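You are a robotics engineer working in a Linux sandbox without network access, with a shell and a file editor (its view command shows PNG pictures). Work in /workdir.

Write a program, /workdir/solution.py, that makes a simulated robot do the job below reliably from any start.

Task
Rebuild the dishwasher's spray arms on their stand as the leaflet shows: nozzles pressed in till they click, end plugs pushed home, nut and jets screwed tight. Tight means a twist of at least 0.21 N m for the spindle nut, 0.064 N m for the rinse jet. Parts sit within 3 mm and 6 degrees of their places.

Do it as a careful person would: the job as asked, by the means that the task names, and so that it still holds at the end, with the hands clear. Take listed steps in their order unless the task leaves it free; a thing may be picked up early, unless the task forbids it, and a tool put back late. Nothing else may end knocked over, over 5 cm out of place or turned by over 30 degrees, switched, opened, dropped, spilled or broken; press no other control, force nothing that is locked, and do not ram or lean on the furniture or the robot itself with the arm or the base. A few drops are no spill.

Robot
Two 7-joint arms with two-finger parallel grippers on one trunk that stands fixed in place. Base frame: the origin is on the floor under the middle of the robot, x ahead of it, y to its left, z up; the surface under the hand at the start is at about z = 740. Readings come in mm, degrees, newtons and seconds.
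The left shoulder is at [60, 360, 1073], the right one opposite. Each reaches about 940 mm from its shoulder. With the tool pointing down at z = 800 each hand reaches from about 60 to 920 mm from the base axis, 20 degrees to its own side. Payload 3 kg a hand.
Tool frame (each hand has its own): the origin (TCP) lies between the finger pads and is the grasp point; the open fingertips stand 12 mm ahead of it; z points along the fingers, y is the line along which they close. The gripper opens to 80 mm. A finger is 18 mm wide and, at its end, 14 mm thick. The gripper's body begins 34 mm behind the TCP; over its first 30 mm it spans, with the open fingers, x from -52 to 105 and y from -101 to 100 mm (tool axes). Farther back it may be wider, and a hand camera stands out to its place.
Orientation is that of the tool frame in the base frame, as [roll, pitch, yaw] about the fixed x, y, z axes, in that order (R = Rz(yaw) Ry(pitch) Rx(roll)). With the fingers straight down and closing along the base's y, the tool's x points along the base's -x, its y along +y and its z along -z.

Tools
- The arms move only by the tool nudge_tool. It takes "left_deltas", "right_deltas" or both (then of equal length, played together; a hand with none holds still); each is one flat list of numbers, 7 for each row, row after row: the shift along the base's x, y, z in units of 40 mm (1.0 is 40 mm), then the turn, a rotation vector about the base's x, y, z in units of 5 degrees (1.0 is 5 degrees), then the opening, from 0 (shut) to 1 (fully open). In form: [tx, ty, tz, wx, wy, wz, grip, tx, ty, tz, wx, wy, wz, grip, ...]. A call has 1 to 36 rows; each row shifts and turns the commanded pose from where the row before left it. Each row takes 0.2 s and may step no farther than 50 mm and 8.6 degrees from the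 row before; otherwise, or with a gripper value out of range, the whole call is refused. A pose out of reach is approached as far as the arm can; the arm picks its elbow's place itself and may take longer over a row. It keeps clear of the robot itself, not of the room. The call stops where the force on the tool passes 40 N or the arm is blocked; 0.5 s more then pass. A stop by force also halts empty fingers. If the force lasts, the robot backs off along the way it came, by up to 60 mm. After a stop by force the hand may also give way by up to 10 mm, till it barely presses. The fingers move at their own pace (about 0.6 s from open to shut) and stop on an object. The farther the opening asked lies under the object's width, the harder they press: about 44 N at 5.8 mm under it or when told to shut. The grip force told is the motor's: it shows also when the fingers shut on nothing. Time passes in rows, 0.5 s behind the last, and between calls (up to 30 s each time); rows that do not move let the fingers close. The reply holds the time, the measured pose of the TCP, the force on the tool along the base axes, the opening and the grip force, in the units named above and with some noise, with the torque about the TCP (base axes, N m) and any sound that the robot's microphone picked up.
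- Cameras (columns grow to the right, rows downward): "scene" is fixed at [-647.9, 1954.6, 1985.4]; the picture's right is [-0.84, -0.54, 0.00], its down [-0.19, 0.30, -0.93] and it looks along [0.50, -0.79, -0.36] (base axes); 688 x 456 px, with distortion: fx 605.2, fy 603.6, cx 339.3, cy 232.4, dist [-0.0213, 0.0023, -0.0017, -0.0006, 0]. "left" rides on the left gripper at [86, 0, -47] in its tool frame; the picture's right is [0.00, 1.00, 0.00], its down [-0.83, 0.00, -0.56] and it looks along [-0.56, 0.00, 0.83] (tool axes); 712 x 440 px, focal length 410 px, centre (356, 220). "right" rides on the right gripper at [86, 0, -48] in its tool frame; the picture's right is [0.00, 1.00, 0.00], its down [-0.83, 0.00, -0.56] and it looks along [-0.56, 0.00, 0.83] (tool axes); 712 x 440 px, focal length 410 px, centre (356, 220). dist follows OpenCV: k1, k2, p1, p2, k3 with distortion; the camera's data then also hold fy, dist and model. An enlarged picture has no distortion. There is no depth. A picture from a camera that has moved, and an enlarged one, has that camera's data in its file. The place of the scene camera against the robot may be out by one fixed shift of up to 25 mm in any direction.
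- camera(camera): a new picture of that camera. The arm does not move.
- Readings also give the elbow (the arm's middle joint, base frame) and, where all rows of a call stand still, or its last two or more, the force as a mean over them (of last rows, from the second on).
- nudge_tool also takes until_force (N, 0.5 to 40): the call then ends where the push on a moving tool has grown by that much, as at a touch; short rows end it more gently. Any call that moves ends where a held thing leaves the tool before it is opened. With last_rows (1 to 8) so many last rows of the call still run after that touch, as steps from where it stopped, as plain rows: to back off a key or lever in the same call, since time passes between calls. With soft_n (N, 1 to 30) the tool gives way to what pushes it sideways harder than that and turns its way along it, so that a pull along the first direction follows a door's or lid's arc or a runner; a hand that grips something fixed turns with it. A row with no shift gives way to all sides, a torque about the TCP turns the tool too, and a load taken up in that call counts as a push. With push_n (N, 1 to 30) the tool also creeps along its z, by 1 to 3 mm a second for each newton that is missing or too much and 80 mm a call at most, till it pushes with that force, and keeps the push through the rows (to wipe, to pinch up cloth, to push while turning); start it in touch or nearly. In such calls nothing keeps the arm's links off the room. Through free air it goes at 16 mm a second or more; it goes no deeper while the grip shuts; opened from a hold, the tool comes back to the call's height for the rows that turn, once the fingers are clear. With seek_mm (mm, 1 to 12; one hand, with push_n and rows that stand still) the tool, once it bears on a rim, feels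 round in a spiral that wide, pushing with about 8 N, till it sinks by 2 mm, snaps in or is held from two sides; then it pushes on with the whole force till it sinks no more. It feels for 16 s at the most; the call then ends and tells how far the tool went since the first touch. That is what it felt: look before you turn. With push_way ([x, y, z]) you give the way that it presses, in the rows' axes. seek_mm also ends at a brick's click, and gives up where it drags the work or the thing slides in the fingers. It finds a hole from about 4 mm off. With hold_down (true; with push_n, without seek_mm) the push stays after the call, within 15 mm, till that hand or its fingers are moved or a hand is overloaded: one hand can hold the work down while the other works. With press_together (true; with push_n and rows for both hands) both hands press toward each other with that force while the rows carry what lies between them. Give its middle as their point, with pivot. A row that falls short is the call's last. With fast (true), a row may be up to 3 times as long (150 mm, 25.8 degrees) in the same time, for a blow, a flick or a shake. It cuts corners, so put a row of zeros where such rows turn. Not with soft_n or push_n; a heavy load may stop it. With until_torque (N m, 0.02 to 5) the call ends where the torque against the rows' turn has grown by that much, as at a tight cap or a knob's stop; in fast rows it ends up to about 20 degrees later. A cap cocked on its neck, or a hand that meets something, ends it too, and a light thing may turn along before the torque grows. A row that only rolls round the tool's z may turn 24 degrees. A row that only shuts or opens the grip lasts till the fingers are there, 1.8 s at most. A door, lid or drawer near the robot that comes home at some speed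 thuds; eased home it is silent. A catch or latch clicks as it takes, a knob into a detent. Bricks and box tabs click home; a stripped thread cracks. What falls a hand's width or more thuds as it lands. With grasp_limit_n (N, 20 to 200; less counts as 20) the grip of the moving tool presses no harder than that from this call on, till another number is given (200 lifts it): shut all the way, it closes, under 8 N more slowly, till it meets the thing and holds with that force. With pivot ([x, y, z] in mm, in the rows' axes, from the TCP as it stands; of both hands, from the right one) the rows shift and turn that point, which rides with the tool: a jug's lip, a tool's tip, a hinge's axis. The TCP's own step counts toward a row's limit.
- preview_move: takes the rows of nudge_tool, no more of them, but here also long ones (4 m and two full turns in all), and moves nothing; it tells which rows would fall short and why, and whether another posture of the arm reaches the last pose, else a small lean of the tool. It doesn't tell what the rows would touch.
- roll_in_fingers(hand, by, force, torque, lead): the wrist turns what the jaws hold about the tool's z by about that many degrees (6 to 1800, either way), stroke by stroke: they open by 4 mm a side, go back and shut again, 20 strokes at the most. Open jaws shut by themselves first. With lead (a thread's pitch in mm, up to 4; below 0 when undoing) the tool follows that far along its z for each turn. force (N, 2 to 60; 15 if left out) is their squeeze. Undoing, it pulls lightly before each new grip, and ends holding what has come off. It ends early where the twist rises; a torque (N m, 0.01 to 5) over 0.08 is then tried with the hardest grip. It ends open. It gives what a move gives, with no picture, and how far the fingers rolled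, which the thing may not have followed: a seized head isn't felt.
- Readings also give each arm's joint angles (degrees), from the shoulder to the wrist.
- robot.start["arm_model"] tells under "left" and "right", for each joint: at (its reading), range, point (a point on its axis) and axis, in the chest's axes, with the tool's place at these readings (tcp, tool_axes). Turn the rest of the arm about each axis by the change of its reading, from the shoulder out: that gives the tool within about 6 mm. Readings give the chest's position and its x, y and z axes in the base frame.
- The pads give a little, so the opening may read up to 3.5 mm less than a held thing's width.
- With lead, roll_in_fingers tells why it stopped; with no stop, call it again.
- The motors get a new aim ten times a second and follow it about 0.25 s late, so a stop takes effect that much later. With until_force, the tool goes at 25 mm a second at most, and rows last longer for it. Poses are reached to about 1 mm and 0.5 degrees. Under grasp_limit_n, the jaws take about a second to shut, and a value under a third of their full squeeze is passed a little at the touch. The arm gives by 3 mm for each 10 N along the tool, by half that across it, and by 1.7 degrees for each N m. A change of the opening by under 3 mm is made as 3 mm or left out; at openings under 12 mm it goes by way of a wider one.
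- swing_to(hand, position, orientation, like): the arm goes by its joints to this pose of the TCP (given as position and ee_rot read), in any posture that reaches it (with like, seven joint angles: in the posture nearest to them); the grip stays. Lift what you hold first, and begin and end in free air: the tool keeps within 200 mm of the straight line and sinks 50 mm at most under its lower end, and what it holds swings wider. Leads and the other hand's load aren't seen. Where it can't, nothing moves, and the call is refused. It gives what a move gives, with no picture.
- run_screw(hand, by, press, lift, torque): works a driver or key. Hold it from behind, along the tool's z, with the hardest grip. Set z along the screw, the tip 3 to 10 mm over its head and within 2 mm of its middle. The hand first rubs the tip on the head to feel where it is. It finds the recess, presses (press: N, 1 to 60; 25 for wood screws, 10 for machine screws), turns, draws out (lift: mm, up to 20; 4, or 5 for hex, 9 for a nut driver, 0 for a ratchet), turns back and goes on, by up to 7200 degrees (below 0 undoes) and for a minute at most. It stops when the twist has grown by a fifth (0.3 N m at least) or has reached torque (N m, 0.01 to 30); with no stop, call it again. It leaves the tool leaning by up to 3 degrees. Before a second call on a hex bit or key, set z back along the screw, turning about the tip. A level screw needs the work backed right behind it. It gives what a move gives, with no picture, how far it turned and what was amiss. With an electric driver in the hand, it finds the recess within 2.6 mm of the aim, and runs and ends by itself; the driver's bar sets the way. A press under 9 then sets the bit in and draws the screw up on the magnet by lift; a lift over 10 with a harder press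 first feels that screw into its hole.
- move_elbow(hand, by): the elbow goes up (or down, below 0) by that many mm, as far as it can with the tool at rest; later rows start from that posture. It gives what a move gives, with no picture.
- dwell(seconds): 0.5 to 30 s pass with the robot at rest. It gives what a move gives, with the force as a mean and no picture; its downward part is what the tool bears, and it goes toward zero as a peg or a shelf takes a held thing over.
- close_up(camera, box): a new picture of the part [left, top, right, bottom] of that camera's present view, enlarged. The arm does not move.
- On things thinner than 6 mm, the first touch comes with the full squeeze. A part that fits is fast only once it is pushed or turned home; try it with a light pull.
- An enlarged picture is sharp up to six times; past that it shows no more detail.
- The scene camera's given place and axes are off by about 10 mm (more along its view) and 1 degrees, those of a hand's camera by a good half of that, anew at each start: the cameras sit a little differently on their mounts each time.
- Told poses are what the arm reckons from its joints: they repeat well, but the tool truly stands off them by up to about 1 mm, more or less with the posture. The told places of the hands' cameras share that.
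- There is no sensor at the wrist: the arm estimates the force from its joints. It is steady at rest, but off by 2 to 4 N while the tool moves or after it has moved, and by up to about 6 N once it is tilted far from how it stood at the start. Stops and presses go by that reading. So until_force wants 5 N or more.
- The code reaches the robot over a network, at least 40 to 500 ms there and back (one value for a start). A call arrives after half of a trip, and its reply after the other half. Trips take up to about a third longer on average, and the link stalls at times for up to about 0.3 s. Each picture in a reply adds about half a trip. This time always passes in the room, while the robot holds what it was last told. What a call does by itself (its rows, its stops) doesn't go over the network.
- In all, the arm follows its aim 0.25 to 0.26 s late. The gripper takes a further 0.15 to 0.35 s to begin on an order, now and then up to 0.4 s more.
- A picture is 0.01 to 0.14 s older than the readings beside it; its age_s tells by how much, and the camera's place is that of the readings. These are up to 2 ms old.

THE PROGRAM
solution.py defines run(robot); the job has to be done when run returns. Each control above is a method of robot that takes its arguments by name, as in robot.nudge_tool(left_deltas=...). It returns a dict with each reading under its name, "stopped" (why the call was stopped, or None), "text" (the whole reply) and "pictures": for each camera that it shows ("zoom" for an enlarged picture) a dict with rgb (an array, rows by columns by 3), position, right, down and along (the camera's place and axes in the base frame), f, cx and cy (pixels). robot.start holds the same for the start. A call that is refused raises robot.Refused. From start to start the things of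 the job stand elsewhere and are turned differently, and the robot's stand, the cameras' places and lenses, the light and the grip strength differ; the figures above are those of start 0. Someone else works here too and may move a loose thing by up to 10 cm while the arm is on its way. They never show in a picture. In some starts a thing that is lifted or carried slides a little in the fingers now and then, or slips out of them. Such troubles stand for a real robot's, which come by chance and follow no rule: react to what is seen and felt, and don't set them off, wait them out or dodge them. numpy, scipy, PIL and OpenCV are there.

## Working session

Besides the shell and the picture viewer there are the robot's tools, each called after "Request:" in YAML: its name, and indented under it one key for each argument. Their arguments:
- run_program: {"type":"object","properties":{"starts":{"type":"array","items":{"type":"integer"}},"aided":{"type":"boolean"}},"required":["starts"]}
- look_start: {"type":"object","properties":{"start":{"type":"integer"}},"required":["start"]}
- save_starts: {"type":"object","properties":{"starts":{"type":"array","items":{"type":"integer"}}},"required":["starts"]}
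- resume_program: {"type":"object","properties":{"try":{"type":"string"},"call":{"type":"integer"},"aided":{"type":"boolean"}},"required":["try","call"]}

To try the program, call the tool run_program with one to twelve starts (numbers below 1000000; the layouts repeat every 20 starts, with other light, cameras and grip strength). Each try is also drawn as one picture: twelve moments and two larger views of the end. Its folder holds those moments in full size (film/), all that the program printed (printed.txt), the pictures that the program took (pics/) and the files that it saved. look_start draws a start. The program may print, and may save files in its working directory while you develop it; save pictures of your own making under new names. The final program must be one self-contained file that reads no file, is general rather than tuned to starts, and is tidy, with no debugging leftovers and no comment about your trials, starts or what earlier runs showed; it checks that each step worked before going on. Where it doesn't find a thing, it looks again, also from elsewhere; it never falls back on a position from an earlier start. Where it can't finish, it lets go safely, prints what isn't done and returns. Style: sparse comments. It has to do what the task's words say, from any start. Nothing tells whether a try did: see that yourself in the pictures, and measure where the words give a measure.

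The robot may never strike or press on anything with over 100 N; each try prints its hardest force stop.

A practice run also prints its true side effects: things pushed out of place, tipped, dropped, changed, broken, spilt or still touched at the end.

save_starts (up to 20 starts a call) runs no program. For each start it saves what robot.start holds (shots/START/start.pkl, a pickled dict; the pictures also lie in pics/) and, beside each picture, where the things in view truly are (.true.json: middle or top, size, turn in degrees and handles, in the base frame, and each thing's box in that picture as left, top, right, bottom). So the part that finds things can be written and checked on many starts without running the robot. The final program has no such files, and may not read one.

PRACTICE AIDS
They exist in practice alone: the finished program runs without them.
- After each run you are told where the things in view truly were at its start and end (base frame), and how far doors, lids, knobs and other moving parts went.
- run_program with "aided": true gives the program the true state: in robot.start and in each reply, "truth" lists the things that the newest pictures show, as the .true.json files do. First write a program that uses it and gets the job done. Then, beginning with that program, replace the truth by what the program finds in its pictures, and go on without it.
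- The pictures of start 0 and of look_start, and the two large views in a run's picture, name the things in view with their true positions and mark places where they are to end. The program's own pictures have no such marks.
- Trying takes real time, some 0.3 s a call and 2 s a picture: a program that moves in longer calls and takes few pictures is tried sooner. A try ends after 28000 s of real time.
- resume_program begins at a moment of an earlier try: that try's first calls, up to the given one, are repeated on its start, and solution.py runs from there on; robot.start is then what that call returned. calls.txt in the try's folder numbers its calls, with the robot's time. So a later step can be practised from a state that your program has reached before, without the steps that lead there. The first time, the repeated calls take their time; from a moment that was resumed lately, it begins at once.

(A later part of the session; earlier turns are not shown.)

```bash
cd /workdir; cat src/e_site.py src/f_plan.py
```

```text
# ---------------------------------------------------------------- what stands where

BENCH = (vec(180, -760), vec(1140, 760))
FLOORS = (TABLE + BOARD_TOP, TABLE, TABLE + PLATE_TOP, TABLE + WASH_TOP)
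SURE = 0.42
STOCK = dict(stand=1, board=2, leaflet=1, blue=4, red=2, plug=2, ring=1, jet=2, wash=1, rinse=1, coupling=1, bush=1, nut=1)


class Thing:
    """One thing on the bench. Once it is fitted, its pose is kept relative to its host."""

    def __init__(self, kind):
        self.kind, self.shape, self.name = kind, kind.shape, kind.name
        self.host = self.local = None
        self.lost, self.held, self.snags = True, False, 0

    @property
    def pose(self):
        return self.host.pose @ self.local if self.host else self.local

    @property
    def middle(self):
        return self.pose(self.shape.middle)

    @property
    def present(self):
        return not (self.lost or self.held) and (not self.host or self.host.present)

    def place(self, pose):
        self.local, self.lost = self.host.pose.inv() @ pose if self.host else pose, False

    def attach(self, host):
        pose, self.host = self.pose, host
        self.place(pose)

    def lose(self):
        self.attach(None)
        self.lost, self.held = True, False

    def rides_on(self, other):
        return self.host is not None and (self.host is other or self.host.rides_on(other))


class Terrain:
    """A height map in millimetre cells. What clears it can also be lowered and lifted straight."""

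    def __init__(self, bodies):
        self.size = (BENCH[1] - BENCH[0]).astype(int)
        self.maps = {0: np.full(self.size, TABLE, np.float32)}
        for shape, pose in bodies:
            cloud = pose(shape.cloud)
            (i0, j0), (i1, j1) = self.cells(cloud.min(0) - 2), self.cells(cloud.max(0) + 2)
            xy = np.mgrid[i0:i1 + 1, j0:j1 + 1].reshape(2, -1).T + BENCH[0]
            patch = self.maps[0][i0:i1 + 1, j0:j1 + 1]
            patch[:] = np.maximum(patch, shape.heights(pose, xy).reshape(patch.shape))

    def cells(self, points):
        return np.clip((points[..., :2] - BENCH[0] + 0.5).astype(int), 0, self.size - 1)

    def height(self, points, margin=0):
        if margin not in self.maps:
            disc = cv2.getStructuringElement(cv2.MORPH_ELLIPSE if margin < 12 else cv2.MORPH_RECT, (2 * margin + 1,) * 2)
            self.maps[margin] = cv2.dilate(self.maps[0], disc)
        cells = self.cells(points)
        return self.maps[margin][cells[..., 0], cells[..., 1]]

    def headroom(self, points, margin):
        """For each set of points, the least height over whatever stands within the margin."""
        return (points[..., 2] - self.height(points, margin)).min(-1)

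    def level_with(self, points, floor):
        return np.abs(self.height(points, 2) - floor) < 1.5


class Site:
    def __init__(self):
        self.things = [Thing(KINDS[name]) for name, count in STOCK.items() for _ in range(count)]

    def all(self, kind):
        return [t for t in self.things if t.kind is kind]

    def bodies(self, but=None):
        return [(t.shape, t.pose) for t in self.things if t is not but and t.present]

    def terrain(self, but=None):
        return Terrain(self.bodies(but))

    def settle(self, views, thing, pose, spread=4.0):
        """Sharpens a guess of a resting thing. Gives its pose and how well the pictures bear it out."""
        kind, level = thing.kind, abs(pose.R[2, 2]) > 0.99
        riders = [t for t in self.things if t.host is thing and t.kind.stem and not t.held]
        shape = Group(thing.shape, [(t.shape, t.local) for t in riders]) if riders else thing.shape
        others = [t for t in self.things if t is not thing and t not in riders and (t.present or t.rides_on(thing))]
        blockers = [(t.shape, pose @ thing.pose.inv() @ t.pose if t.rides_on(thing) else t.pose) for t in others]
        views = [v for v in views if v.shows(pose(shape.cloud[::5]), blockers).mean() > (0.02 if thing.host else 0.15)]
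        if not views:
            return pose, None
        spun = not level or kind.order < 24
        grain = float(np.clip(spread / 3, 1.0, shape.radius / 8))
        spin = spun * min(30, np.degrees(spread / shape.radius) + 4 * (kind.shape is RINSE_ARM))

        def match(guess):
            seen, merit = fit(views, shape, guess, (2, 2, 0.2 * (shape is not BOARD), 0, 0, spun * (2 if thing.host else 5)), 1.5, blockers)
            colour = tint(views, kind, seen, blockers)
            if not (level or thing.host) and any(s.depth(p.inv()(seen(shape.cloud))) > 3 for s, p in blockers if s in (BOARD, STAND)):
                merit *= 0.6
            return seen, merit * min(1.0, colour / 0.5 if thing.lost else 1.0 if thing.host else 0.6 + colour)

        def search(guess):
            return match(home_in(views, shape, guess, (spread, spread, 0), grain, spin, blockers))

        best = search(pose) if thing.lost else max(match(pose), search(pose), key=lambda found: found[1])
        if best[1] < 0.6 and not (level or thing.host) and spread > shape.radius / 2:
            starts = [rest.spun(yaw, shape.middle) for rest in kind.rockings(pose, 40 * (kind.order > 2)) for yaw in range(0, 360, 45)]
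            turned = max(map(search, starts[1:]), key=lambda found: found[1])
            best = turned if turned[1] > best[1] + 0.1 * (not thing.lost) else best
        return best

    def find(self, views, kind, usual=True, region=BENCH, least=SURE):
        """Looks for the lost things of a kind: where they are kept, or in any way that they can lie."""
        lost = [t for t in self.all(kind) if t.lost and not t.held]
        if not lost:
            return
        terrain, found = self.terrain(), []
        tall = [(shape, pose) for shape, pose in self.bodies() if shape is not BOARD]
        ways = list(itertools.product(kind.rests, FLOORS))
        if not kind.grips:
            ways = [(kind.rests[0], TABLE)]
        elif usual:
            ways = [(kind.rests[0], FLOORS[0])] + [(kind.rests[1], TABLE)] * (kind.shape is NOZZLE)
        for rest, floor in ways:
            if kind.stem and rest is kind.rests[0] and floor != FLOORS[0]:
                continue
            for guess in guesses(views, kind, rest, floor, region, len(lost) + 3, tall, terrain.level_with):
                pose, merit = self.settle(views, lost[0], guess, 4 if kind.grips else 12)
                if merit and merit > (0.6 if kind.shape is LEAFLET else least):
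                    found.append((merit, pose))
        for merit, pose in sorted(found, key=lambda f: -f[0]):
            middle = pose(kind.shape.middle)
            if lost and all(norm((t.middle - middle)[:2]) > kind.shape.radius for t in self.all(kind) if t.present):
                log('found', kind.name, ps(pose), round(merit, 2))
                thing = min(lost, key=lambda t: norm(t.middle - middle) if t.pose else np.inf)
                lost.remove(thing)
                if kind.shape is STAND and thing.pose and pose.R[:, 0] @ thing.pose.R[:, 0] < 0:
                    pose = pose @ Pose(R=rz(180))
                thing.place(pose)
# ---------------------------------------------------------------- choosing grasps

PAD = 3.25
GAP, TIGHT = 3.0, 1.5
PITCH_STEP, YAW_STEP, STEEPEST = 7.5, 15, 52.5


def on_axis(p, R):
    """Whether a grasp lets the wrist turn the part about its own axis."""
    return (np.abs(p[..., :2]).max(-1) < 0.5) & (R[..., 2, 2] < -0.999)


class Grasps:
    """Tool poses in a part's frame, with their widths and a cost for how poorly they hold."""

    def __init__(self, kind):
        p, R, width, cost = [], [], [], []
        for grip in kind.grips:
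            u, v = (a.ravel() for a in np.meshgrid(*[np.linspace(-h, h, 13 if h else 1) for h in grip.half]))
            for tilt, flip in itertools.product(np.arange(0, 360, PITCH_STEP), (0, 180)):
                axes = ry(tilt) @ rz(flip)
                for side, back in itertools.product((0, -2.5, 2.5, -5, 5), np.arange(0, 10.6, 1.3)):
                    patch = (np.c_[u, 0 * u, v] @ axes)[:, ::2] + (side, back)
                    patch = patch[(np.abs(patch).max(1) < 8.2) & (np.abs(patch).sum(1) < 14)]
                    extent = norm(np.ptp(patch, axis=0)) if len(patch) else 0
                    if extent >= min(5.0, 1.6 * max(grip.half)):
                        tool = grip.frame @ Pose(axes @ vec(-side, 0, -back - PAD), axes)
                        p.append(tool.p), R.append(tool.R), width.append(grip.width)
                        cost.append(0.2 * max(0, 13 - extent) + 0.05 * norm(patch.mean(0)) + 0.03 * abs(side)
                                    + 0.02 * norm(grip.frame.p - kind.shape.middle) + grip.cost)
        self.p, self.R, self.width, self.cost = map(np.array, (p, R, width, cost))
        self.turns = np.array(kind.turns)
        if kind.shape in THREADS:
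            self.cost += 5 * ~on_axis(self.p, self.R)

    def from_above(self, pose):
        """For each turn of the part and each grasp, whether the jaws close level and point down."""
        up = pose.R[2] @ self.turns
        return (np.abs(up @ self.R[:, :, 1].T) < 0.125) & (up @ self.R[:, :, 2].T < -np.cos(np.radians(STEEPEST + 1)))


class Plan:
    """Which arm takes a thing how, and where the thing goes with that grasp."""

    def __init__(self, cost, arm=None, grasp=None, width=None, start=None, goal=None):
        self.cost, self.arm, self.grasp, self.width = cost, arm, grasp, width
        self.start, self.goal, self.gap = start, goal, GAP
        self.seat = self.lands = None


def yaw_and_pitch(R):
    yaw = np.arctan2(-R[..., 0, 1], R[..., 1, 1])
    return np.degrees(yaw), np.degrees(np.arctan2(-R[..., 0, 2] * np.cos(yaw) - R[..., 1, 2] * np.sin(yaw), -R[..., 2, 2]))


def placed(points, p, R):
    return np.einsum('nij,kj->nki', R.astype(np.float32), points.astype(np.float32), optimize=True) + p[:, None].astype(np.float32)


class Planner:
    def __init__(self, arms, site):
        self.arms, self.site, self.tables, self.sets, self.failures = arms, site, {}, {}, []

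    def grasps(self, kind):
        if kind not in self.sets:
            self.sets[kind] = Grasps(kind)
        return self.sets[kind]

    def strain(self, arm, point, R):
        """A cost for each of the tool axes R at a point: how near the arm comes to its limits, and how it has fared there."""
        key = arm.side, *np.round(point / 12)
        pitches = np.arange(-STEEPEST, STEEPEST + 1, PITCH_STEP)
        if key not in self.tables:
            stances = [stance(y, p) for y in range(0, 360, YAW_STEP) for p in pitches]
            room = arm.solve([Pose(point - 8 * S[:, 2] + 6 * EZ, S) for S in stances])[1].reshape(-1, len(pitches))
            self.tables[key] = np.where(room < 4, np.inf, 0.08 * np.maximum(0, 22 - room) + 0.002 * np.maximum(0, 60 - room))
        yaw, pitch = yaw_and_pitch(R)
        cost = self.tables[key][np.round(yaw / YAW_STEP).astype(int) % (360 // YAW_STEP),
                                np.clip(np.round((pitch + STEEPEST) / PITCH_STEP).astype(int), 0, len(pitches) - 1)]
        for which, where, (bad_yaw, bad_pitch), penalty in self.failures:
            if which is arm and norm(where - point) < 15:
                off = np.maximum(np.abs(wrap(yaw - bad_yaw)) / YAW_STEP, np.abs(pitch - bad_pitch) / PITCH_STEP)
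                cost = cost + np.where(off < 0.6, penalty, 0) + 1.5 * (off < 1.6)
        return cost

    def shun(self, arm, point, R, cost):
        """Notes a stance that didn't work, so that another is tried next."""
        self.failures.append((arm, point, yaw_and_pitch(R), cost))

    @staticmethod
    def crowding(terrain, p, R, width, gaps):
        """A cost for how near the hand comes to things, infinite where it would touch."""
        cost = np.zeros(len(p))
        tests = [(None, gap, int(gap != TIGHT), 1.0, np.inf) for gap in gaps] + [(HAND[::9], 0, 3, 2.0, np.inf), (HAND, 0, 3, 2.0, np.inf)]
        tests += [(None, gaps[-1], 2, 2.0, 0.5), (HAND, 0, 6, 5.0, 1.0), (HAND[::2], 0, 11, 9.0, 0.5)]
        for points, gap, margin, above, penalty in tests:
            for w in np.unique(width):
                cloud, todo = finger_points(w + 2 * gap) if points is None else points, (width == w) & (cost < np.inf)
                for k in np.array_split(np.flatnonzero(todo), 1 + todo.sum() * len(cloud) // 1000000):
                    cost[k[terrain.headroom(placed(cloud, p[k], R[k]), margin) < above]] += penalty
        return cost

    def options(self, kind, poses, terrain, gaps, allowed=True, staying=False):
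        """For each arm and grasp, the least cost of holding a thing in all the poses, and in which of its turns."""
        g = self.grasps(kind)
        turns, upright = g.turns, g.from_above(poses[0])
        s, k = np.nonzero(upright & allowed)
        R, point = poses[0].R @ turns[s] @ g.R[k], poses[0](kind.shape.middle)
        reach = {}
        for arm in self.arms:
            strain = np.max([self.strain(arm, pose(kind.shape.middle), R) for pose in poses], 0)
            away = np.abs(wrap(yaw_and_pitch(R)[0] - yaw_and_pitch(arm.pose.R)[0]))
            reach[arm] = strain + (0.004 if staying else 0.001) * away + 0.001 * max(0, -arm.sign * point[1])
        cost = np.where(np.min(list(reach.values()), 0) < np.inf, (yaw_and_pitch(R)[1] / 35) ** 2, np.inf)
        for pose in poses:
            ok = cost < np.inf
            p = pose(np.einsum('nij,nj->ni', turns[s[ok]], g.p[k[ok]]))
            cost[ok] += self.crowding(terrain, p, R[ok], g.width[k[ok]], gaps)
        best = {}
        for arm in self.arms:
            table = np.full(upright.shape, np.inf)
            table[s, k] = cost + reach[arm]
            best[arm] = table.min(0), table.argmin(0)
        return best

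    def pair(self, thing, picks, places, goal):
        g, plans = self.grasps(thing.kind), []
        for arm in self.arms:
            cost = g.cost + picks[arm][0] + places[arm][0]
            k = cost.argmin()
            start, end = (Pose(R=thing.kind.turns[o[arm][1][k]]) for o in (picks, places))
            plans.append(Plan(cost[k], arm, Pose(g.p[k], g.R[k]), g.width[k], thing.pose @ start, goal @ end))
        return min(plans, key=lambda plan: plan.cost)

    def room(self, thing, seat):
        """How many grasps on a part leave the hand room to finish it at its seat."""
        g = self.grasps(thing.kind)
        useful = on_axis(g.p, g.R) if thing.shape in THREADS else True
        ends = self.options(thing.kind, seat.stations(), self.site.terrain(but=thing), [0, GAP], useful)
        return sum(int(np.sum(cost + g.cost < 10)) for cost, _ in ends.values())

    def poke(self, arm, point):
        """The best upright pose with the shut fingertips just over a point."""
        R = np.array([stance(yaw) for yaw in range(0, 360, YAW_STEP)])
        p = np.tile(point + 14.5 * EZ, (len(R), 1))
        away = np.abs(wrap(yaw_and_pitch(R)[0] - yaw_and_pitch(arm.pose.R)[0]))
        crowding = self.crowding(self.site.terrain(), p, R, np.zeros(len(R)), [0])
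        k = np.argmin(self.strain(arm, point, R) + 0.004 * away + np.minimum(crowding, 20))
        return Pose(p[k], R[k])

    def spots(self, terrain, thing, count):
        """Free level places, the roomiest first. The bench is only known to go as far as the large things on it."""
        corner = vec(300, -520)
        xy = np.moveaxis(np.mgrid[corner[0]:780:5, corner[1]:520:5], 0, -1)
        large = np.vstack([pose(shape.cloud)[:, :2] for shape, pose in self.site.bodies() if shape in (BOARD, STAND)])
        bench = np.zeros(xy.shape[:2], np.uint8)
        cv2.fillConvexPoly(bench, cv2.convexHull(np.round((large - corner)[:, ::-1] / 5).astype(np.int32)), 1)
        height, score = terrain.height(xy, 3), np.zeros(xy.shape[:2])
        for floor in FLOORS[:2]:
            level = cv2.distanceTransform(bench & terrain.level_with(xy, floor), cv2.DIST_L2, 3) * 5
            free = cv2.distanceTransform((height < floor + 1.5).astype(np.uint8), cv2.DIST_L2, 3) * 5
            score += (level > thing.shape.radius + 14) * (200 + np.minimum(free, 110) + np.minimum(level, 45))
        score -= 0.1 * np.linalg.norm(xy - thing.middle[:2], axis=-1) + 0.1 * np.abs(xy[..., 1])
        found = []
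        while len(found) < count and score.max() > 0:
            i, j = np.unravel_index(score.argmax(), score.shape)
            found.append(vec(*xy[i, j], height[i, j]))
            cv2.circle(score, (int(j), int(i)), 22, 0, -1)
        return found

    def plan(self, thing, seats):
        """The best way to bring a thing to one of the seats, or else to lay it down so that there is one."""
        kind, clear = thing.kind, self.site.terrain(but=thing)
        sunk = -clear.headroom(thing.pose(thing.shape.cloud), 0)
        if 0 < sunk < 2 and not thing.host:
            thing.place(thing.pose.shifted(sunk * EZ))
        full = self.site.terrain()
        for gap in (GAP, TIGHT):
            picks = self.options(kind, [thing.pose], full, [gap], staying=True)
            takes = np.min([cost for cost, _ in picks.values()], 0) < np.inf
            plans = []
            for seat, lenient in itertools.product(seats, (False, True) if kind.shape in (NOZZLE, PLUG) else (False,)):
                plan = self.pair(thing, picks, self.options(kind, seat.stations(lenient), clear, [0, GAP], takes), seat.pose)
                plan.seat, plan.cost = seat, plan.cost + 1.5 * lenient
                plans.append(plan)
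            best = min(plans, key=lambda plan: plan.cost)
            if best.cost > 12 and takes.any() and not thing.host:
                best = min(best, self.relay(thing, seats, picks, clear), key=lambda plan: plan.cost)
            if best.cost < np.inf:
                roomy = full.headroom((best.start @ best.grasp)(finger_points(best.width + 14)), 2) > 1
                best.gap = 7.0 if roomy else gap
                return best
        raise Trouble(f'found no way to take the {thing.name}')

    def relay(self, thing, seats, picks, clear):
        kind, plans = thing.kind, []
        ends = [self.options(kind, seat.stations(), clear, [0, GAP]) for seat in seats[:2]]
        ends = {arm: (np.min([e[arm][0] for e in ends], 0), ends[0][arm][1]) for arm in self.arms}
        fits = np.min([cost for cost, _ in ends.values()], 0) < np.inf
        g, spots, as_it_is = self.grasps(kind), self.spots(clear, thing, 4), kind.resting(thing.pose.R)
        for laid, rest in kind.lays + [(as_it_is, as_it_is)]:
            if not fits.any() or laid is as_it_is and any(plan.cost < 60 for plan in plans):
                break
            costs = g.cost + np.min([cost for cost, _ in picks.values()], 0) + np.where(g.from_above(laid).any(0), 0, np.inf)
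            takes = costs <= min(np.sort(costs)[120], 99)
            period = 360 / kind.order if abs(rest.R[2, 2]) > 0.99 else 360
            tipped = abs(rest.R[2, 2] - thing.pose.R[2, 2]) > 0.3
            for spot, yaw in itertools.product(spots, np.arange(0, period, 30)) if takes.any() else ():
                # The last resort is to get the thing to a roomier place, and to plan anew from there.
                there, detour = Pose(spot, rz(yaw)), 70 + 0.05 * abs(spot[0] - 520) if norm(spot - thing.middle) > 60 else np.inf
                first = self.pair(thing, picks, self.options(kind, [there @ laid], clear, [GAP], takes), there @ laid)
                if first.cost < np.inf:
                    then = self.pair(thing, self.options(kind, [there @ rest], clear, [GAP], fits), ends, Pose())
                    first.cost += 2 + min(then.cost, 60 if tipped else detour)
                    first.lands = there @ rest
                    plans.append(first)
        return min(plans, key=lambda plan: plan.cost, default=Plan(np.inf))


HOME = 2.2


class Seat:
    """Where a part belongs on its host, and how far before that it meets its hole or shaft."""

    def __init__(self, kind, host, at, lead, R=None):
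        self.kind, self.host, self.at, self.lead = KINDS[kind], host, Pose(at, R), lead
        self.on_spindle = norm(self.at.p[:2]) < 1
        self.part, self.done, self.slack = None, False, HOME

    @property
    def pose(self):
        pose = self.host.pose @ self.at
        if self.on_spindle:
            pose.p[:2] = (self.host.host or self.host).pose.p[:2]
        return pose

    @property
    def way(self):
        return self.pose.R[:, 2] if self.kind.shape is PLUG else -EZ

    @property
    def mouth(self):
        """The hole, or the spindle's top."""
        if self.on_spindle:
            return self.pose.p + self.lead * EZ
        return self.pose.p + self.way * 14 * (self.kind.shape is PLUG)

    @property
    def lean(self):
        return angle(self.part.pose.R[:, 2], self.pose.R[:, 2])

    def short(self, pose):
        """How far a part in that pose still has to go."""
        return float((self.pose.p - pose.p) @ self.way)

    def drooping(self, short):
        """How a plug hangs in its hole when it is that far short of home."""
        sag = np.cross(self.way, EZ) * 52 / (14.5 - short)
        return self.pose.shifted(-self.way * short - 0.3 * EZ).turned(turn(sag), self.mouth - 6 * EZ)

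    def stations(self, lenient=True):
        """The poses in which the hand has to have room. A nozzle can be let go short of its seat, and pressed after."""
        befores = {PLUG: (2.5 * lenient - 1.5, self.lead + 3), NOZZLE: (3 * lenient,)}.get(self.kind.shape, (0,))
        return [self.pose.shifted(-self.way * before) for before in befores]
```

```bash
cd /workdir; cat src/g_crew.py; sed -n 1,235p src/h_job.py
```

```text
# ---------------------------------------------------------------- moving about and looking

SURVEY = ((470, 380, 31), (660, 350, 18), (600, 100, -20), (620, 100, 8), (480, 110, 29))
FRINGES = ((400, 130, 40), (400, 420, 40), (560, 560, 30), (720, 480, 0), (720, 200, -10))


def around(point, size):
    return point + grid((size,) * 3, size)


def aloft(tool, points):
    """The tool pose, raised till its points would clear the stand wherever that has been moved to."""
    return tool.shifted(EZ * max(0, TABLE + SPINDLE_TOP + 15 - tool(points)[:, 2].min()))


class Crew:
    """The two arms and what they know of the bench."""

    def __init__(self, robot):
        self.robot, self.site = robot, Site()
        self.arms = [Arm(robot, 'right'), Arm(robot, 'left')]
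        self.planner = Planner(self.arms, self.site)
        self.stand = self.site.things[0]

    def route(self, arm, start, goal, load=None, margin=15):
        """Up, across and down, clear of everything known."""
        terrain, points = self.site.terrain(but=load and load[0]), arm.outline(load)
        way = [start] + arm.glide(start, goal)
        top = float(max(p.p[2] + margin - terrain.headroom(p(points), margin) for p in way))
        if norm((goal.p - start.p)[:2]) > 150:
            top = max(top, *(aloft(p, points).p[2] for p in way if p.p[2] < 1000), 0)
        over, above = (Pose((*p.p[:2], max(top, p.p[2])), p.R) for p in (start, goal))
        up, down = straight(start, over, 35) + [over], [above] + straight(above, goal, 30)
        way = (up if top > start.p[2] else []) + arm.glide(over, above) + (down if top > goal.p[2] else [])
        way = [arm.drawn_in(pose) for pose in way]
        return [pose for a, b in zip([start] + way, way) for pose in straight(a, b, 49, 8.5)]

    def raise_to(self, arm, height):
        if arm.aim.p[2] < height:
            arm.fly(self.route(arm, arm.aim, Pose((*arm.aim.p[:2], height), arm.aim.R)), settle=0)

    def park(self, arm):
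        if not arm.parked:
            self.raise_to(arm, 940)
            arm.fly(self.route(arm, arm.aim, arm.home), settle=0)
            if arm.joints[1] < -35:
                arm.lift_elbow()

    def call_out(self, arm):
        """Gives one arm the room over the bench."""
        self.park(self.arms[arm is self.arms[0]])
        if arm.parked:
            arm.unwind()

    def travel(self, arm, goal, margin=15):
        self.call_out(arm)
        arm.fly(self.route(arm, arm.aim, goal, arm.load, margin))

    def nearest_arm(self, point):
        return min(self.arms, key=lambda arm: norm(arm.pivots[0] - point) + 0.2 * norm(arm.pose.p - point))

    def gaze(self, arm, point, yaw, pitch, distance):
        """Takes a picture with the point in its middle, from the nearest stance that the arm can take."""
        changes = sorted(itertools.product(range(-120, 121, 30), range(0, -61, -10)), key=lambda c: abs(c[0]) / 10 - c[1])
        stances = [stance(arm.bearing(point) + yaw + more_yaw, pitch + more_pitch) for more_yaw, more_pitch in changes]
        poses = [Pose(point - R @ (MOUNT.p + distance * MOUNT.R[:, 2]), R) for R in stances]
        terrain = self.site.terrain()
        for pose, room in zip(poses, arm.solve(poses)[1]):
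            if room > 8 and terrain.headroom(pose(arm.outline()), 15) > 12:
                self.travel(arm, pose)
                return arm.look()
        raise Trouble('found no place to look from')

    def scan(self, arm, places=SURVEY):
        views = []
        arm.opening = 80.0
        for x, y, pitch in places:
            self.travel(arm, Pose((x, arm.sign * y, 1060), stance(0, pitch)))
            views.append(arm.look())
        if arm.cast is None:
            arm.cast = np.median([v.cast for v in views], 0)
        for view in views:
            view.cast = arm.cast
        return views

    def spot_stand(self, view):
        """The stand's pose as a camera sees it whose mount isn't known yet."""
        for guess in [self.stand.pose] * bool(self.stand.pose) + [None]:
            guess = guess or (guesses([view], self.stand.kind, Pose(), TABLE, BENCH, 1) or [Pose()])[0]
            pose = home_in([view], STAND, guess, (24, 24, 24), 4, 3)
            pose, merit = fit([view], STAND, pose, (3, 3, 3, 1, 1, 1), 1.5)
            if merit > 0.5:
                return pose

    def calibrate(self, arm, views):
        best = np.inf
        for _ in range(4):
            seen = next(filter(None, map(self.spot_stand, views[::-1])), None)
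            if not seen:
                views = self.scan(arm)
                continue
            self.stand.place(Pose((*seen.p[:2], TABLE), rz(seen.yaw)))
            middle, views, poses = seen.p * (1, 1, 0) + EZ * (TABLE + 25), [], []
            for yaw, pitch, distance in ((0, -15, 270), (-65, 0, 250), (65, 0, 250), (0, 15, 290)):
                views.append(self.gaze(arm, middle, yaw, pitch, distance))
                poses.append(self.spot_stand(views[-1]))
            if all(poses):
                mount, pose, scatter = find_mount(views, poses)
                log('mount', arm.side, MOUNT.gap(mount), ps(pose), scatter)
                if scatter < best:
                    best, arm.mount = scatter, mount
                    self.stand.place(pose)
                if scatter < 2:
                    break
        if best > 3.5:
            raise Trouble('could not see the stand well enough to trust the cameras')

    def survey(self):
        views = []
        for arm in self.arms:
            arm.move(Pose((*arm.aim.p[:2], 1060), arm.aim.R))
        for arm in self.arms:
            own = self.scan(arm)
            self.calibrate(arm, own)
            for view in own:
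                view.camera = view.tool @ arm.mount
            views += own
        self.park(self.arms[1])
        self.refresh(views)

    def sight(self, thing, views, spread=4.0):
        """Checks a resting thing against pictures and notes its pose. Gives whether it is there (None: not in view)."""
        poses = [thing.pose] if thing.host else thing.kind.rockings(thing.pose)
        found = [self.site.settle(views, thing, guess, spread) for guess in poses]
        # A slight tilt hardly shows from the end.
        end_on = abs(unit(views[0].camera.p - thing.middle) @ thing.pose.R[:, 1]) < 0.4
        pose, merit = max(found, key=lambda f: (f[1] or 0) + 0.15 * (end_on and f is found[0]))
        if len(found) > 1: log('   rock', end_on, [(round(f[0].R[2, 2], 2), f[1] and round(f[1], 2)) for f in found])
        log('sight', views[0].n, thing.name, thing.pose.gap(pose), merit and round(merit, 2))
        DRAW.append((views[0].n, thing.name, pose.p, pose.R))
        if merit is None:
            return None
        if merit > SURE:
            thing.place(pose)
        return bool(merit > SURE)

    def sight_mounted(self, thing, view):
        """Checks the stand, and the spray arms from there up to a fitted part. Gives whether the last in view is there."""
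        below = self.sight_mounted(thing.host, view) if thing.host else None
        own = self.sight(thing, [view], 5) if thing.shape.radius > 50 else None
        return below if own is None else own

    def sight_near(self, view, point, but=None):
        for thing in self.site.things:
            if thing.present and thing is not but and not thing.host:
                if np.linalg.norm(thing.pose(thing.shape.cloud) - point, axis=1).min() < 70:
                    self.sight(thing, [view])

    def refresh(self, views, wanted=None, region=BENCH, least=SURE):
        """Brings what is known in line with new pictures. A wanted thing is looked for in any way that it can lie."""
        doubted = []
        for thing in self.site.things:
            if thing.present and not thing.host and thing.shape is not LEAFLET:
                core = thing.pose(thing.kind.core)
                plain = [v for v in views if v.shows(core, self.site.bodies(but=thing)).mean() > 0.6]
                if plain and not self.sight(thing, plain):
                    doubted.append(thing)
        for thing in doubted:
            thing.lost = True
        for kind in map(KINDS.get, STOCK):
            sought = bool(wanted) and kind is wanted.kind
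            self.site.find(views, kind, not wanted, region, least if sought or not wanted else 0.6)
        for thing in doubted:
            thing.lost = False

    def search(self, thing, views=()):
        """Looks for a lost thing: round its last place from several sides, then all over the bench."""
        views = list(views)
        if thing.pose:
            last, reach = thing.middle, 130 + thing.shape.radius
            last[2] = min(last[2], FLOORS[0])
            region = np.maximum(last[:2] - reach, BENCH[0]), np.minimum(last[:2] + reach, BENCH[1])
            arm = next((arm for arm in self.arms if arm.load), None) or self.nearest_arm(last)
            arm.opening = 0.0 if arm.load else 80.0
            for yaw in (0, 60, -60):
                views.append(self.gaze(arm, last, yaw, 15, 350))
                if len(views) > 1 or thing.shape.radius > 50:
                    self.refresh(views, thing, region, SURE + 0.12)
                if not thing.lost:
                    return
        if not any(arm.load for arm in self.arms):
            for places, least in ((SURVEY, SURE + 0.1), (FRINGES, SURE + 0.1), (SURVEY, SURE)):
                self.refresh([view for arm in self.arms for view in self.scan(arm, places)], thing, least=least)
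                if not thing.lost:
                    return
        raise Trouble(f'could not find the {thing.name}')
# ---------------------------------------------------------------- taking and laying down

class Handler(Crew):
    def hover(self, tool, height):
        """A pose over a tool pose from which the camera sees its place well."""
        yaw, pitch = yaw_and_pitch(tool.R)
        camera = tool.R @ MOUNT.p
        height = max(height, 0.55 * norm(camera[:2]) - camera[2])
        return tool.shifted(EZ * height + rz(yaw) @ EX * 30 * max(0, np.sin(np.radians(pitch))))

    def vantage(self, arm, start, sights, bodies=()):
        """The nearest pose to start from which the camera sees the given share of each set of points, if need be tilted up."""
        terrain, inward, (yaw, pitch) = self.site.terrain(), unit(arm.pivots[0] - start.p), yaw_and_pitch(start.R)
        shifts = sorted(grid((120, 120, 20), 20, rz(yaw)) + 20 * EZ, key=lambda s: norm(s) - 0.2 * s @ inward)
        for more, shift in itertools.product((0, 15, 30) if pitch < 0 else (0,), shifts):
            pose = Pose(start.p + shift, start.R @ ry(more))
            if all(arm.would_see(pose, points, bodies) >= share for points, share in sights):
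                if terrain.headroom(pose(arm.outline()), 15) > 10 and arm.solve([pose])[1][0] > 4:
                    return pose
        return start.shifted(20 * EZ)

    def feasible(self, plan, thing):
        arm, pick, place = plan.arm, plan.start @ plan.grasp, plan.goal @ plan.grasp
        there = self.route(arm, arm.aim, self.hover(pick, 45)) + [pick]
        on = self.route(arm, pick, self.hover(place, 60), (thing, plan.grasp.inv())) + [place]
        back = (arm.pivots[0] - place.p) * (1, 1, 0)
        clear = place.p + 130 * EZ + unit(back) * np.clip(norm(back) - 600, 0, 200)
        on += arm.glide(self.hover(place, 60), Pose(clear, stance(yaw_and_pitch(place.R)[0])))
        places = [place.shifted(s.p - plan.goal.p) for s in plan.seat.stations()] if plan.seat else [place]
        for path, tools, pose in ((there, [pick], plan.start), (there + on, places, plan.goal)):
            step = 1 + len(path) // 30
            if arm.solve(tools)[1].min() < 1.5 or not arm.can([p for k, p in enumerate(path) if k % step == 0 or p in (pick, place)]):
                self.planner.shun(arm, pose(thing.shape.middle), tools[0].R, 10.0)
                return False
        return True

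    def plan(self, thing, seats):
        for _ in range(12):
            plan = self.planner.plan(thing, seats)
            log('plan', thing.name, plan.arm.side, round(plan.cost, 1), 'final' if plan.seat else 'RELAY', thing.pose.p, np.round(yaw_and_pitch((plan.start @ plan.grasp).R)), plan.goal.p, np.round(yaw_and_pitch((plan.goal @ plan.grasp).R)), plan.grasp.p, plan.width, plan.gap)
            self.call_out(plan.arm)
            if plan.arm.contorted:
                log('CONTORTED', plan.arm.joints)
                self.rise(plan.arm)
            if self.feasible(plan, thing):
                return plan
        raise Trouble(f'the {thing.name} is out of reach')

    def find_under(self, arm, thing, wide):
        """Measures a thing from just above it. Gives whether it is where it was; if not, it is searched for."""
        if thing.host:
            bearer, there = self.stand, self.sight_mounted(thing, wide)
        else:
            self.sight_near(wide, thing.middle, but=thing)
            bearer, there = thing, self.sight(thing, [wide], 8)
            if there and thing.shape.radius < 50:
                self.sight(thing, [arm.look(around(thing.middle, thing.shape.radius))], 7)
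        if not there:
            bearer.lose()
            self.search(bearer, [wide])
        return there

    def look_across(self, thing):
        """A lying plug rests on its head or is tipped onto its tongue, which shows from the side."""
        arm = self.nearest_arm(thing.middle)
        arm.opening = 80.0
        return self.find_under(arm, thing, self.gaze(arm, thing.middle, arm.sideways(thing.pose), -15, 170))

    def approach(self, thing, seats):
        """Brings a hand over the thing, and looks till the plan suits what is there."""
        plan = self.plan(thing, seats)
        for _ in range(5):
            arm, before, over = plan.arm, thing.pose, self.hover(plan.start @ plan.grasp, 45)
            arm.opening = min(plan.width + 30, 80)
            if thing.shape.radius < 50 and not thing.host:
                over = self.vantage(arm, over, [(thing.pose(thing.kind.core), 0.8)], self.site.bodies(but=thing))
            self.travel(arm, over)
            if self.find_under(arm, thing, arm.look()) and angle(before.R[2], thing.pose.R[2]) < 5 and norm(before.gap(thing.pose)) < 20:
                plan.start = thing.pose @ before.inv() @ plan.start
                tool, terrain = plan.start @ plan.grasp, self.site.terrain()
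                for plan.gap in (plan.gap, GAP, TIGHT):
                    if self.planner.crowding(terrain, tool.p[None], tool.R[None], np.array([plan.width]), [plan.gap])[0] < np.inf:
                        return plan
            plan = self.plan(thing, seats)
        raise Trouble(f'found no free grasp on the {thing.name}')

    def grip(self, thing, plan):
        arm, tool = plan.arm, plan.start @ plan.grasp
        arm.opening = plan.width + 2 * plan.gap
        self.travel(arm, tool.shifted(EZ * 24), margin=3)
        arm.close_in(tool.shifted(EZ * 24), 0.6)
        blocked = arm.press(tool.p - arm.pose.p, 9, 4)
        if not blocked:
            arm.move(tool, within=0.5)
            arm.set_jaws(0)
        log('grip', thing.name, arm.width, plan.width, tool.gap(arm.pose))
        if blocked or not -3.8 - 3 * (not plan.seat) < arm.width - plan.width < 1.4:
            self.planner.shun(arm, plan.start(thing.shape.middle), tool.R, 1.0)
            raise Trouble(f'the fingers did not close on the {thing.name}')
        held, planned = arm.pose.inv() @ plan.start, plan.grasp.inv()
        arm.load, thing.held = (thing, Pose((held.p[0], planned.p[1], held.p[2]), planned.R)), True
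        arm.came_from = tool

    def check_load(self, arm):
        """Measures where the part sits in the fingers: it may have slid down, and a long one may have tipped."""
        (thing, held), shape = arm.load, arm.load[0].shape
        arm.check_hold()
        view = arm.look(around((arm.pose @ held)(shape.middle), shape.radius + 3))
        view.blockers.pop()
        bodies, tool, long = self.site.bodies(), view.tool, shape.radius > 50
        # The distance from the camera is hard to see, so a part is only shifted across the line of sight.
        sight, across = unit((tool @ held)(shape.middle) - view.camera.p), tool.R[:, 1]
        axes = np.column_stack([np.cross(across, sight), across, sight])

        def measure(guess, doubt):
            pose, merit = fit([view], shape, guess, (0.4, 0.4, 0.3 * long, 0, long, 0), 1.5, bodies, axes)
            log('   hyp', held.gap(tool.inv() @ pose), round(merit, 2))
            return merit - doubt, merit, pose

        def slid(tilt):
            guess = tool @ Pose(EZ * PAD, ry(tilt)) @ held.shifted(-EZ * PAD)
            return home_in([view], shape, guess.shifted(-7.5 * EZ), (6 * long, 0, 10.5), 1.5, 0, bodies, rz(yaw_and_pitch(tool.R)[0]))

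        found = [measure(tool @ held, 0)]
        if found[0][0] < 0.6:
            found += [measure(slid(tilt), 0.12) for tilt in (range(-10, 11, 2) if long else [0])]
        _, merit, seen = max(found, key=lambda f: f[0])
        log('load', view.n, thing.name, held.gap(view.tool.inv() @ seen), round(merit, 2), arm.width)
        DRAW.append((view.n, thing.name, seen.p, seen.R))
        if merit > SURE + 0.1 * (seen is not found[0][2]):
            arm.load = thing, tool.inv() @ seen

    def let_go(self, arm, pose):
        thing = arm.load[0]
        arm.set_jaws(arm.width + 7)
        thing.held, arm.load = False, None
        thing.place(pose)
        arm.back_off(EZ * 25)

    def lay(self, arm, tool, lands):
        self.travel(arm, self.hover(tool, 30))
        arm.move(tool.shifted(EZ * 10))
        arm.press(EZ * -18, 5, 1.2)
        log('laid', tool.gap(arm.pose), arm.force)
        arm.move(arm.pose.shifted(EZ * 0.5))
        self.let_go(arm, lands)

    def rise(self, arm):
        if arm.pose.p[2] < 980:
            arm.back_off(EZ * (980 - arm.pose.p[2]))
        if arm.contorted and arm.pose.p[2] > 950:
            arm.unwind()

    def recover(self, arm):
        """After trouble: brings the hand up, and lays a held part back where it came from."""
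        if arm.parked and not arm.load:
            return
        arm.ease()
        if arm.load and arm.load[0].host:
            self.let_go(arm, arm.pose @ arm.load[1])
        elif arm.load and arm.width < 6:
            thing, arm.load = arm.load[0], None
            thing.place(arm.pose)
            thing.lose()
        elif not arm.load and arm.opening == 0:
            arm.set_jaws(arm.width + 8)
        self.rise(arm)
        if arm.load:
            self.lay(arm, arm.came_from, arm.load[0].pose)
            self.rise(arm)

    def topple(self, thing):
        """Tips a spray arm that lies on its side back onto its underside, with the shut fingertips against its hub."""
        arm, hub = self.nearest_arm(thing.middle), thing.shape.hulls[1]

        def stroke(tool_yaw):
            way = unit(-thing.pose.R[:, 2] * (1, 1, 0))
            face = thing.pose(EZ * hub[:, 2].max())
            tip = vec(*face[:2], thing.pose(hub)[:, 2].max() - 8)
            start = Pose(tip + 12 * EZ - way * 15, stance(heading(way) + tool_yaw))
            return start, start.shifted(way * 27)

        terrain = self.site.terrain(but=thing)
        free = [yaw for yaw in (0, 180) if arm.solve(stroke(yaw))[1].min() > 4
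                and min(terrain.headroom(pose(np.vstack([HAND, finger_points(0)])), 2) for pose in stroke(yaw)) > 1]
        if not free:
            raise Trouble(f'found no way to turn the {thing.name} over')
        arm.opening = 40.0
        self.travel(arm, self.hover(stroke(free[0])[0], 60))
        if self.sight(thing, [arm.look()], 8):
            start, end = stroke(free[0])
            arm.opening = 0.0
            arm.move(start.shifted(EZ * 20), within=0.7)
            if not arm.press(EZ * -20, 7, 3):
                arm.press(end.p - start.p, 12, 3)
            arm.back_off(EZ * 60)
        thing.lose()


# ---------------------------------------------------------------- the job

class Job(Handler):
    def __init__(self, robot):
        super().__init__(robot)
        stand = self.stand
        self.wash, rinse = (next(t for t in self.site.things if t.shape is s) for s in (WASH_ARM, RINSE_ARM))
        wash, self.slides = self.wash, []
        self.steps = [[Seat('bush', stand, (0, 0, 30), 77)], [Seat('wash', stand, (0, 0, 34), 73)],
                      *[[Seat(colour, wash, (x, 0, 18), 7) for x in xs] for colour, xs in WASH_HOLES.items()],
                      [Seat('plug', wash, (k * 159, 0, 9), 16, ry(-90 * k)) for k in (-1, 1)],
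                      [Seat('coupling', wash, (0, 0, 18), 55)], [Seat('rinse', wash, (0, 0, 38), 35, rz(90))],
                      [Seat('ring', stand, (0, 0, 88), 19)], [Seat('nut', stand, (0, 0, 96), 11)],
                      [Seat('jet', rinse, (x, 0, 12), 6) for x in RINSE_HOLES]]

    def find_stand(self, views=()):
        self.stand.lose()
        self.search(self.stand, views)
        for seat in (seats[0] for seats in self.steps if seats[0].kind.shape in (WASH_ARM, RINSE_ARM) and seats[0].done):
            seat.part.place(Pose(seat.pose.p, rz(seat.part.pose.yaw)))

    def arrive(self, arm, tool):
        """Comes down to a pose by the stand once that is seen from above. Gives whether it was still there."""
        self.travel(arm, aloft(tool, arm.outline()))
        view = arm.look()
        if self.sight(self.stand, [view], 5) is False:
            self.find_stand([view])
            return False
        self.travel(arm, tool)
        return True

    def aim_at(self, arm, seat):
        """Measures the seat from where the hand is. Gives whether it is there."""
        wide = arm.look()
        on_stand = self.sight(self.stand, [wide], 5)
        if seat.host is not self.stand:
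```

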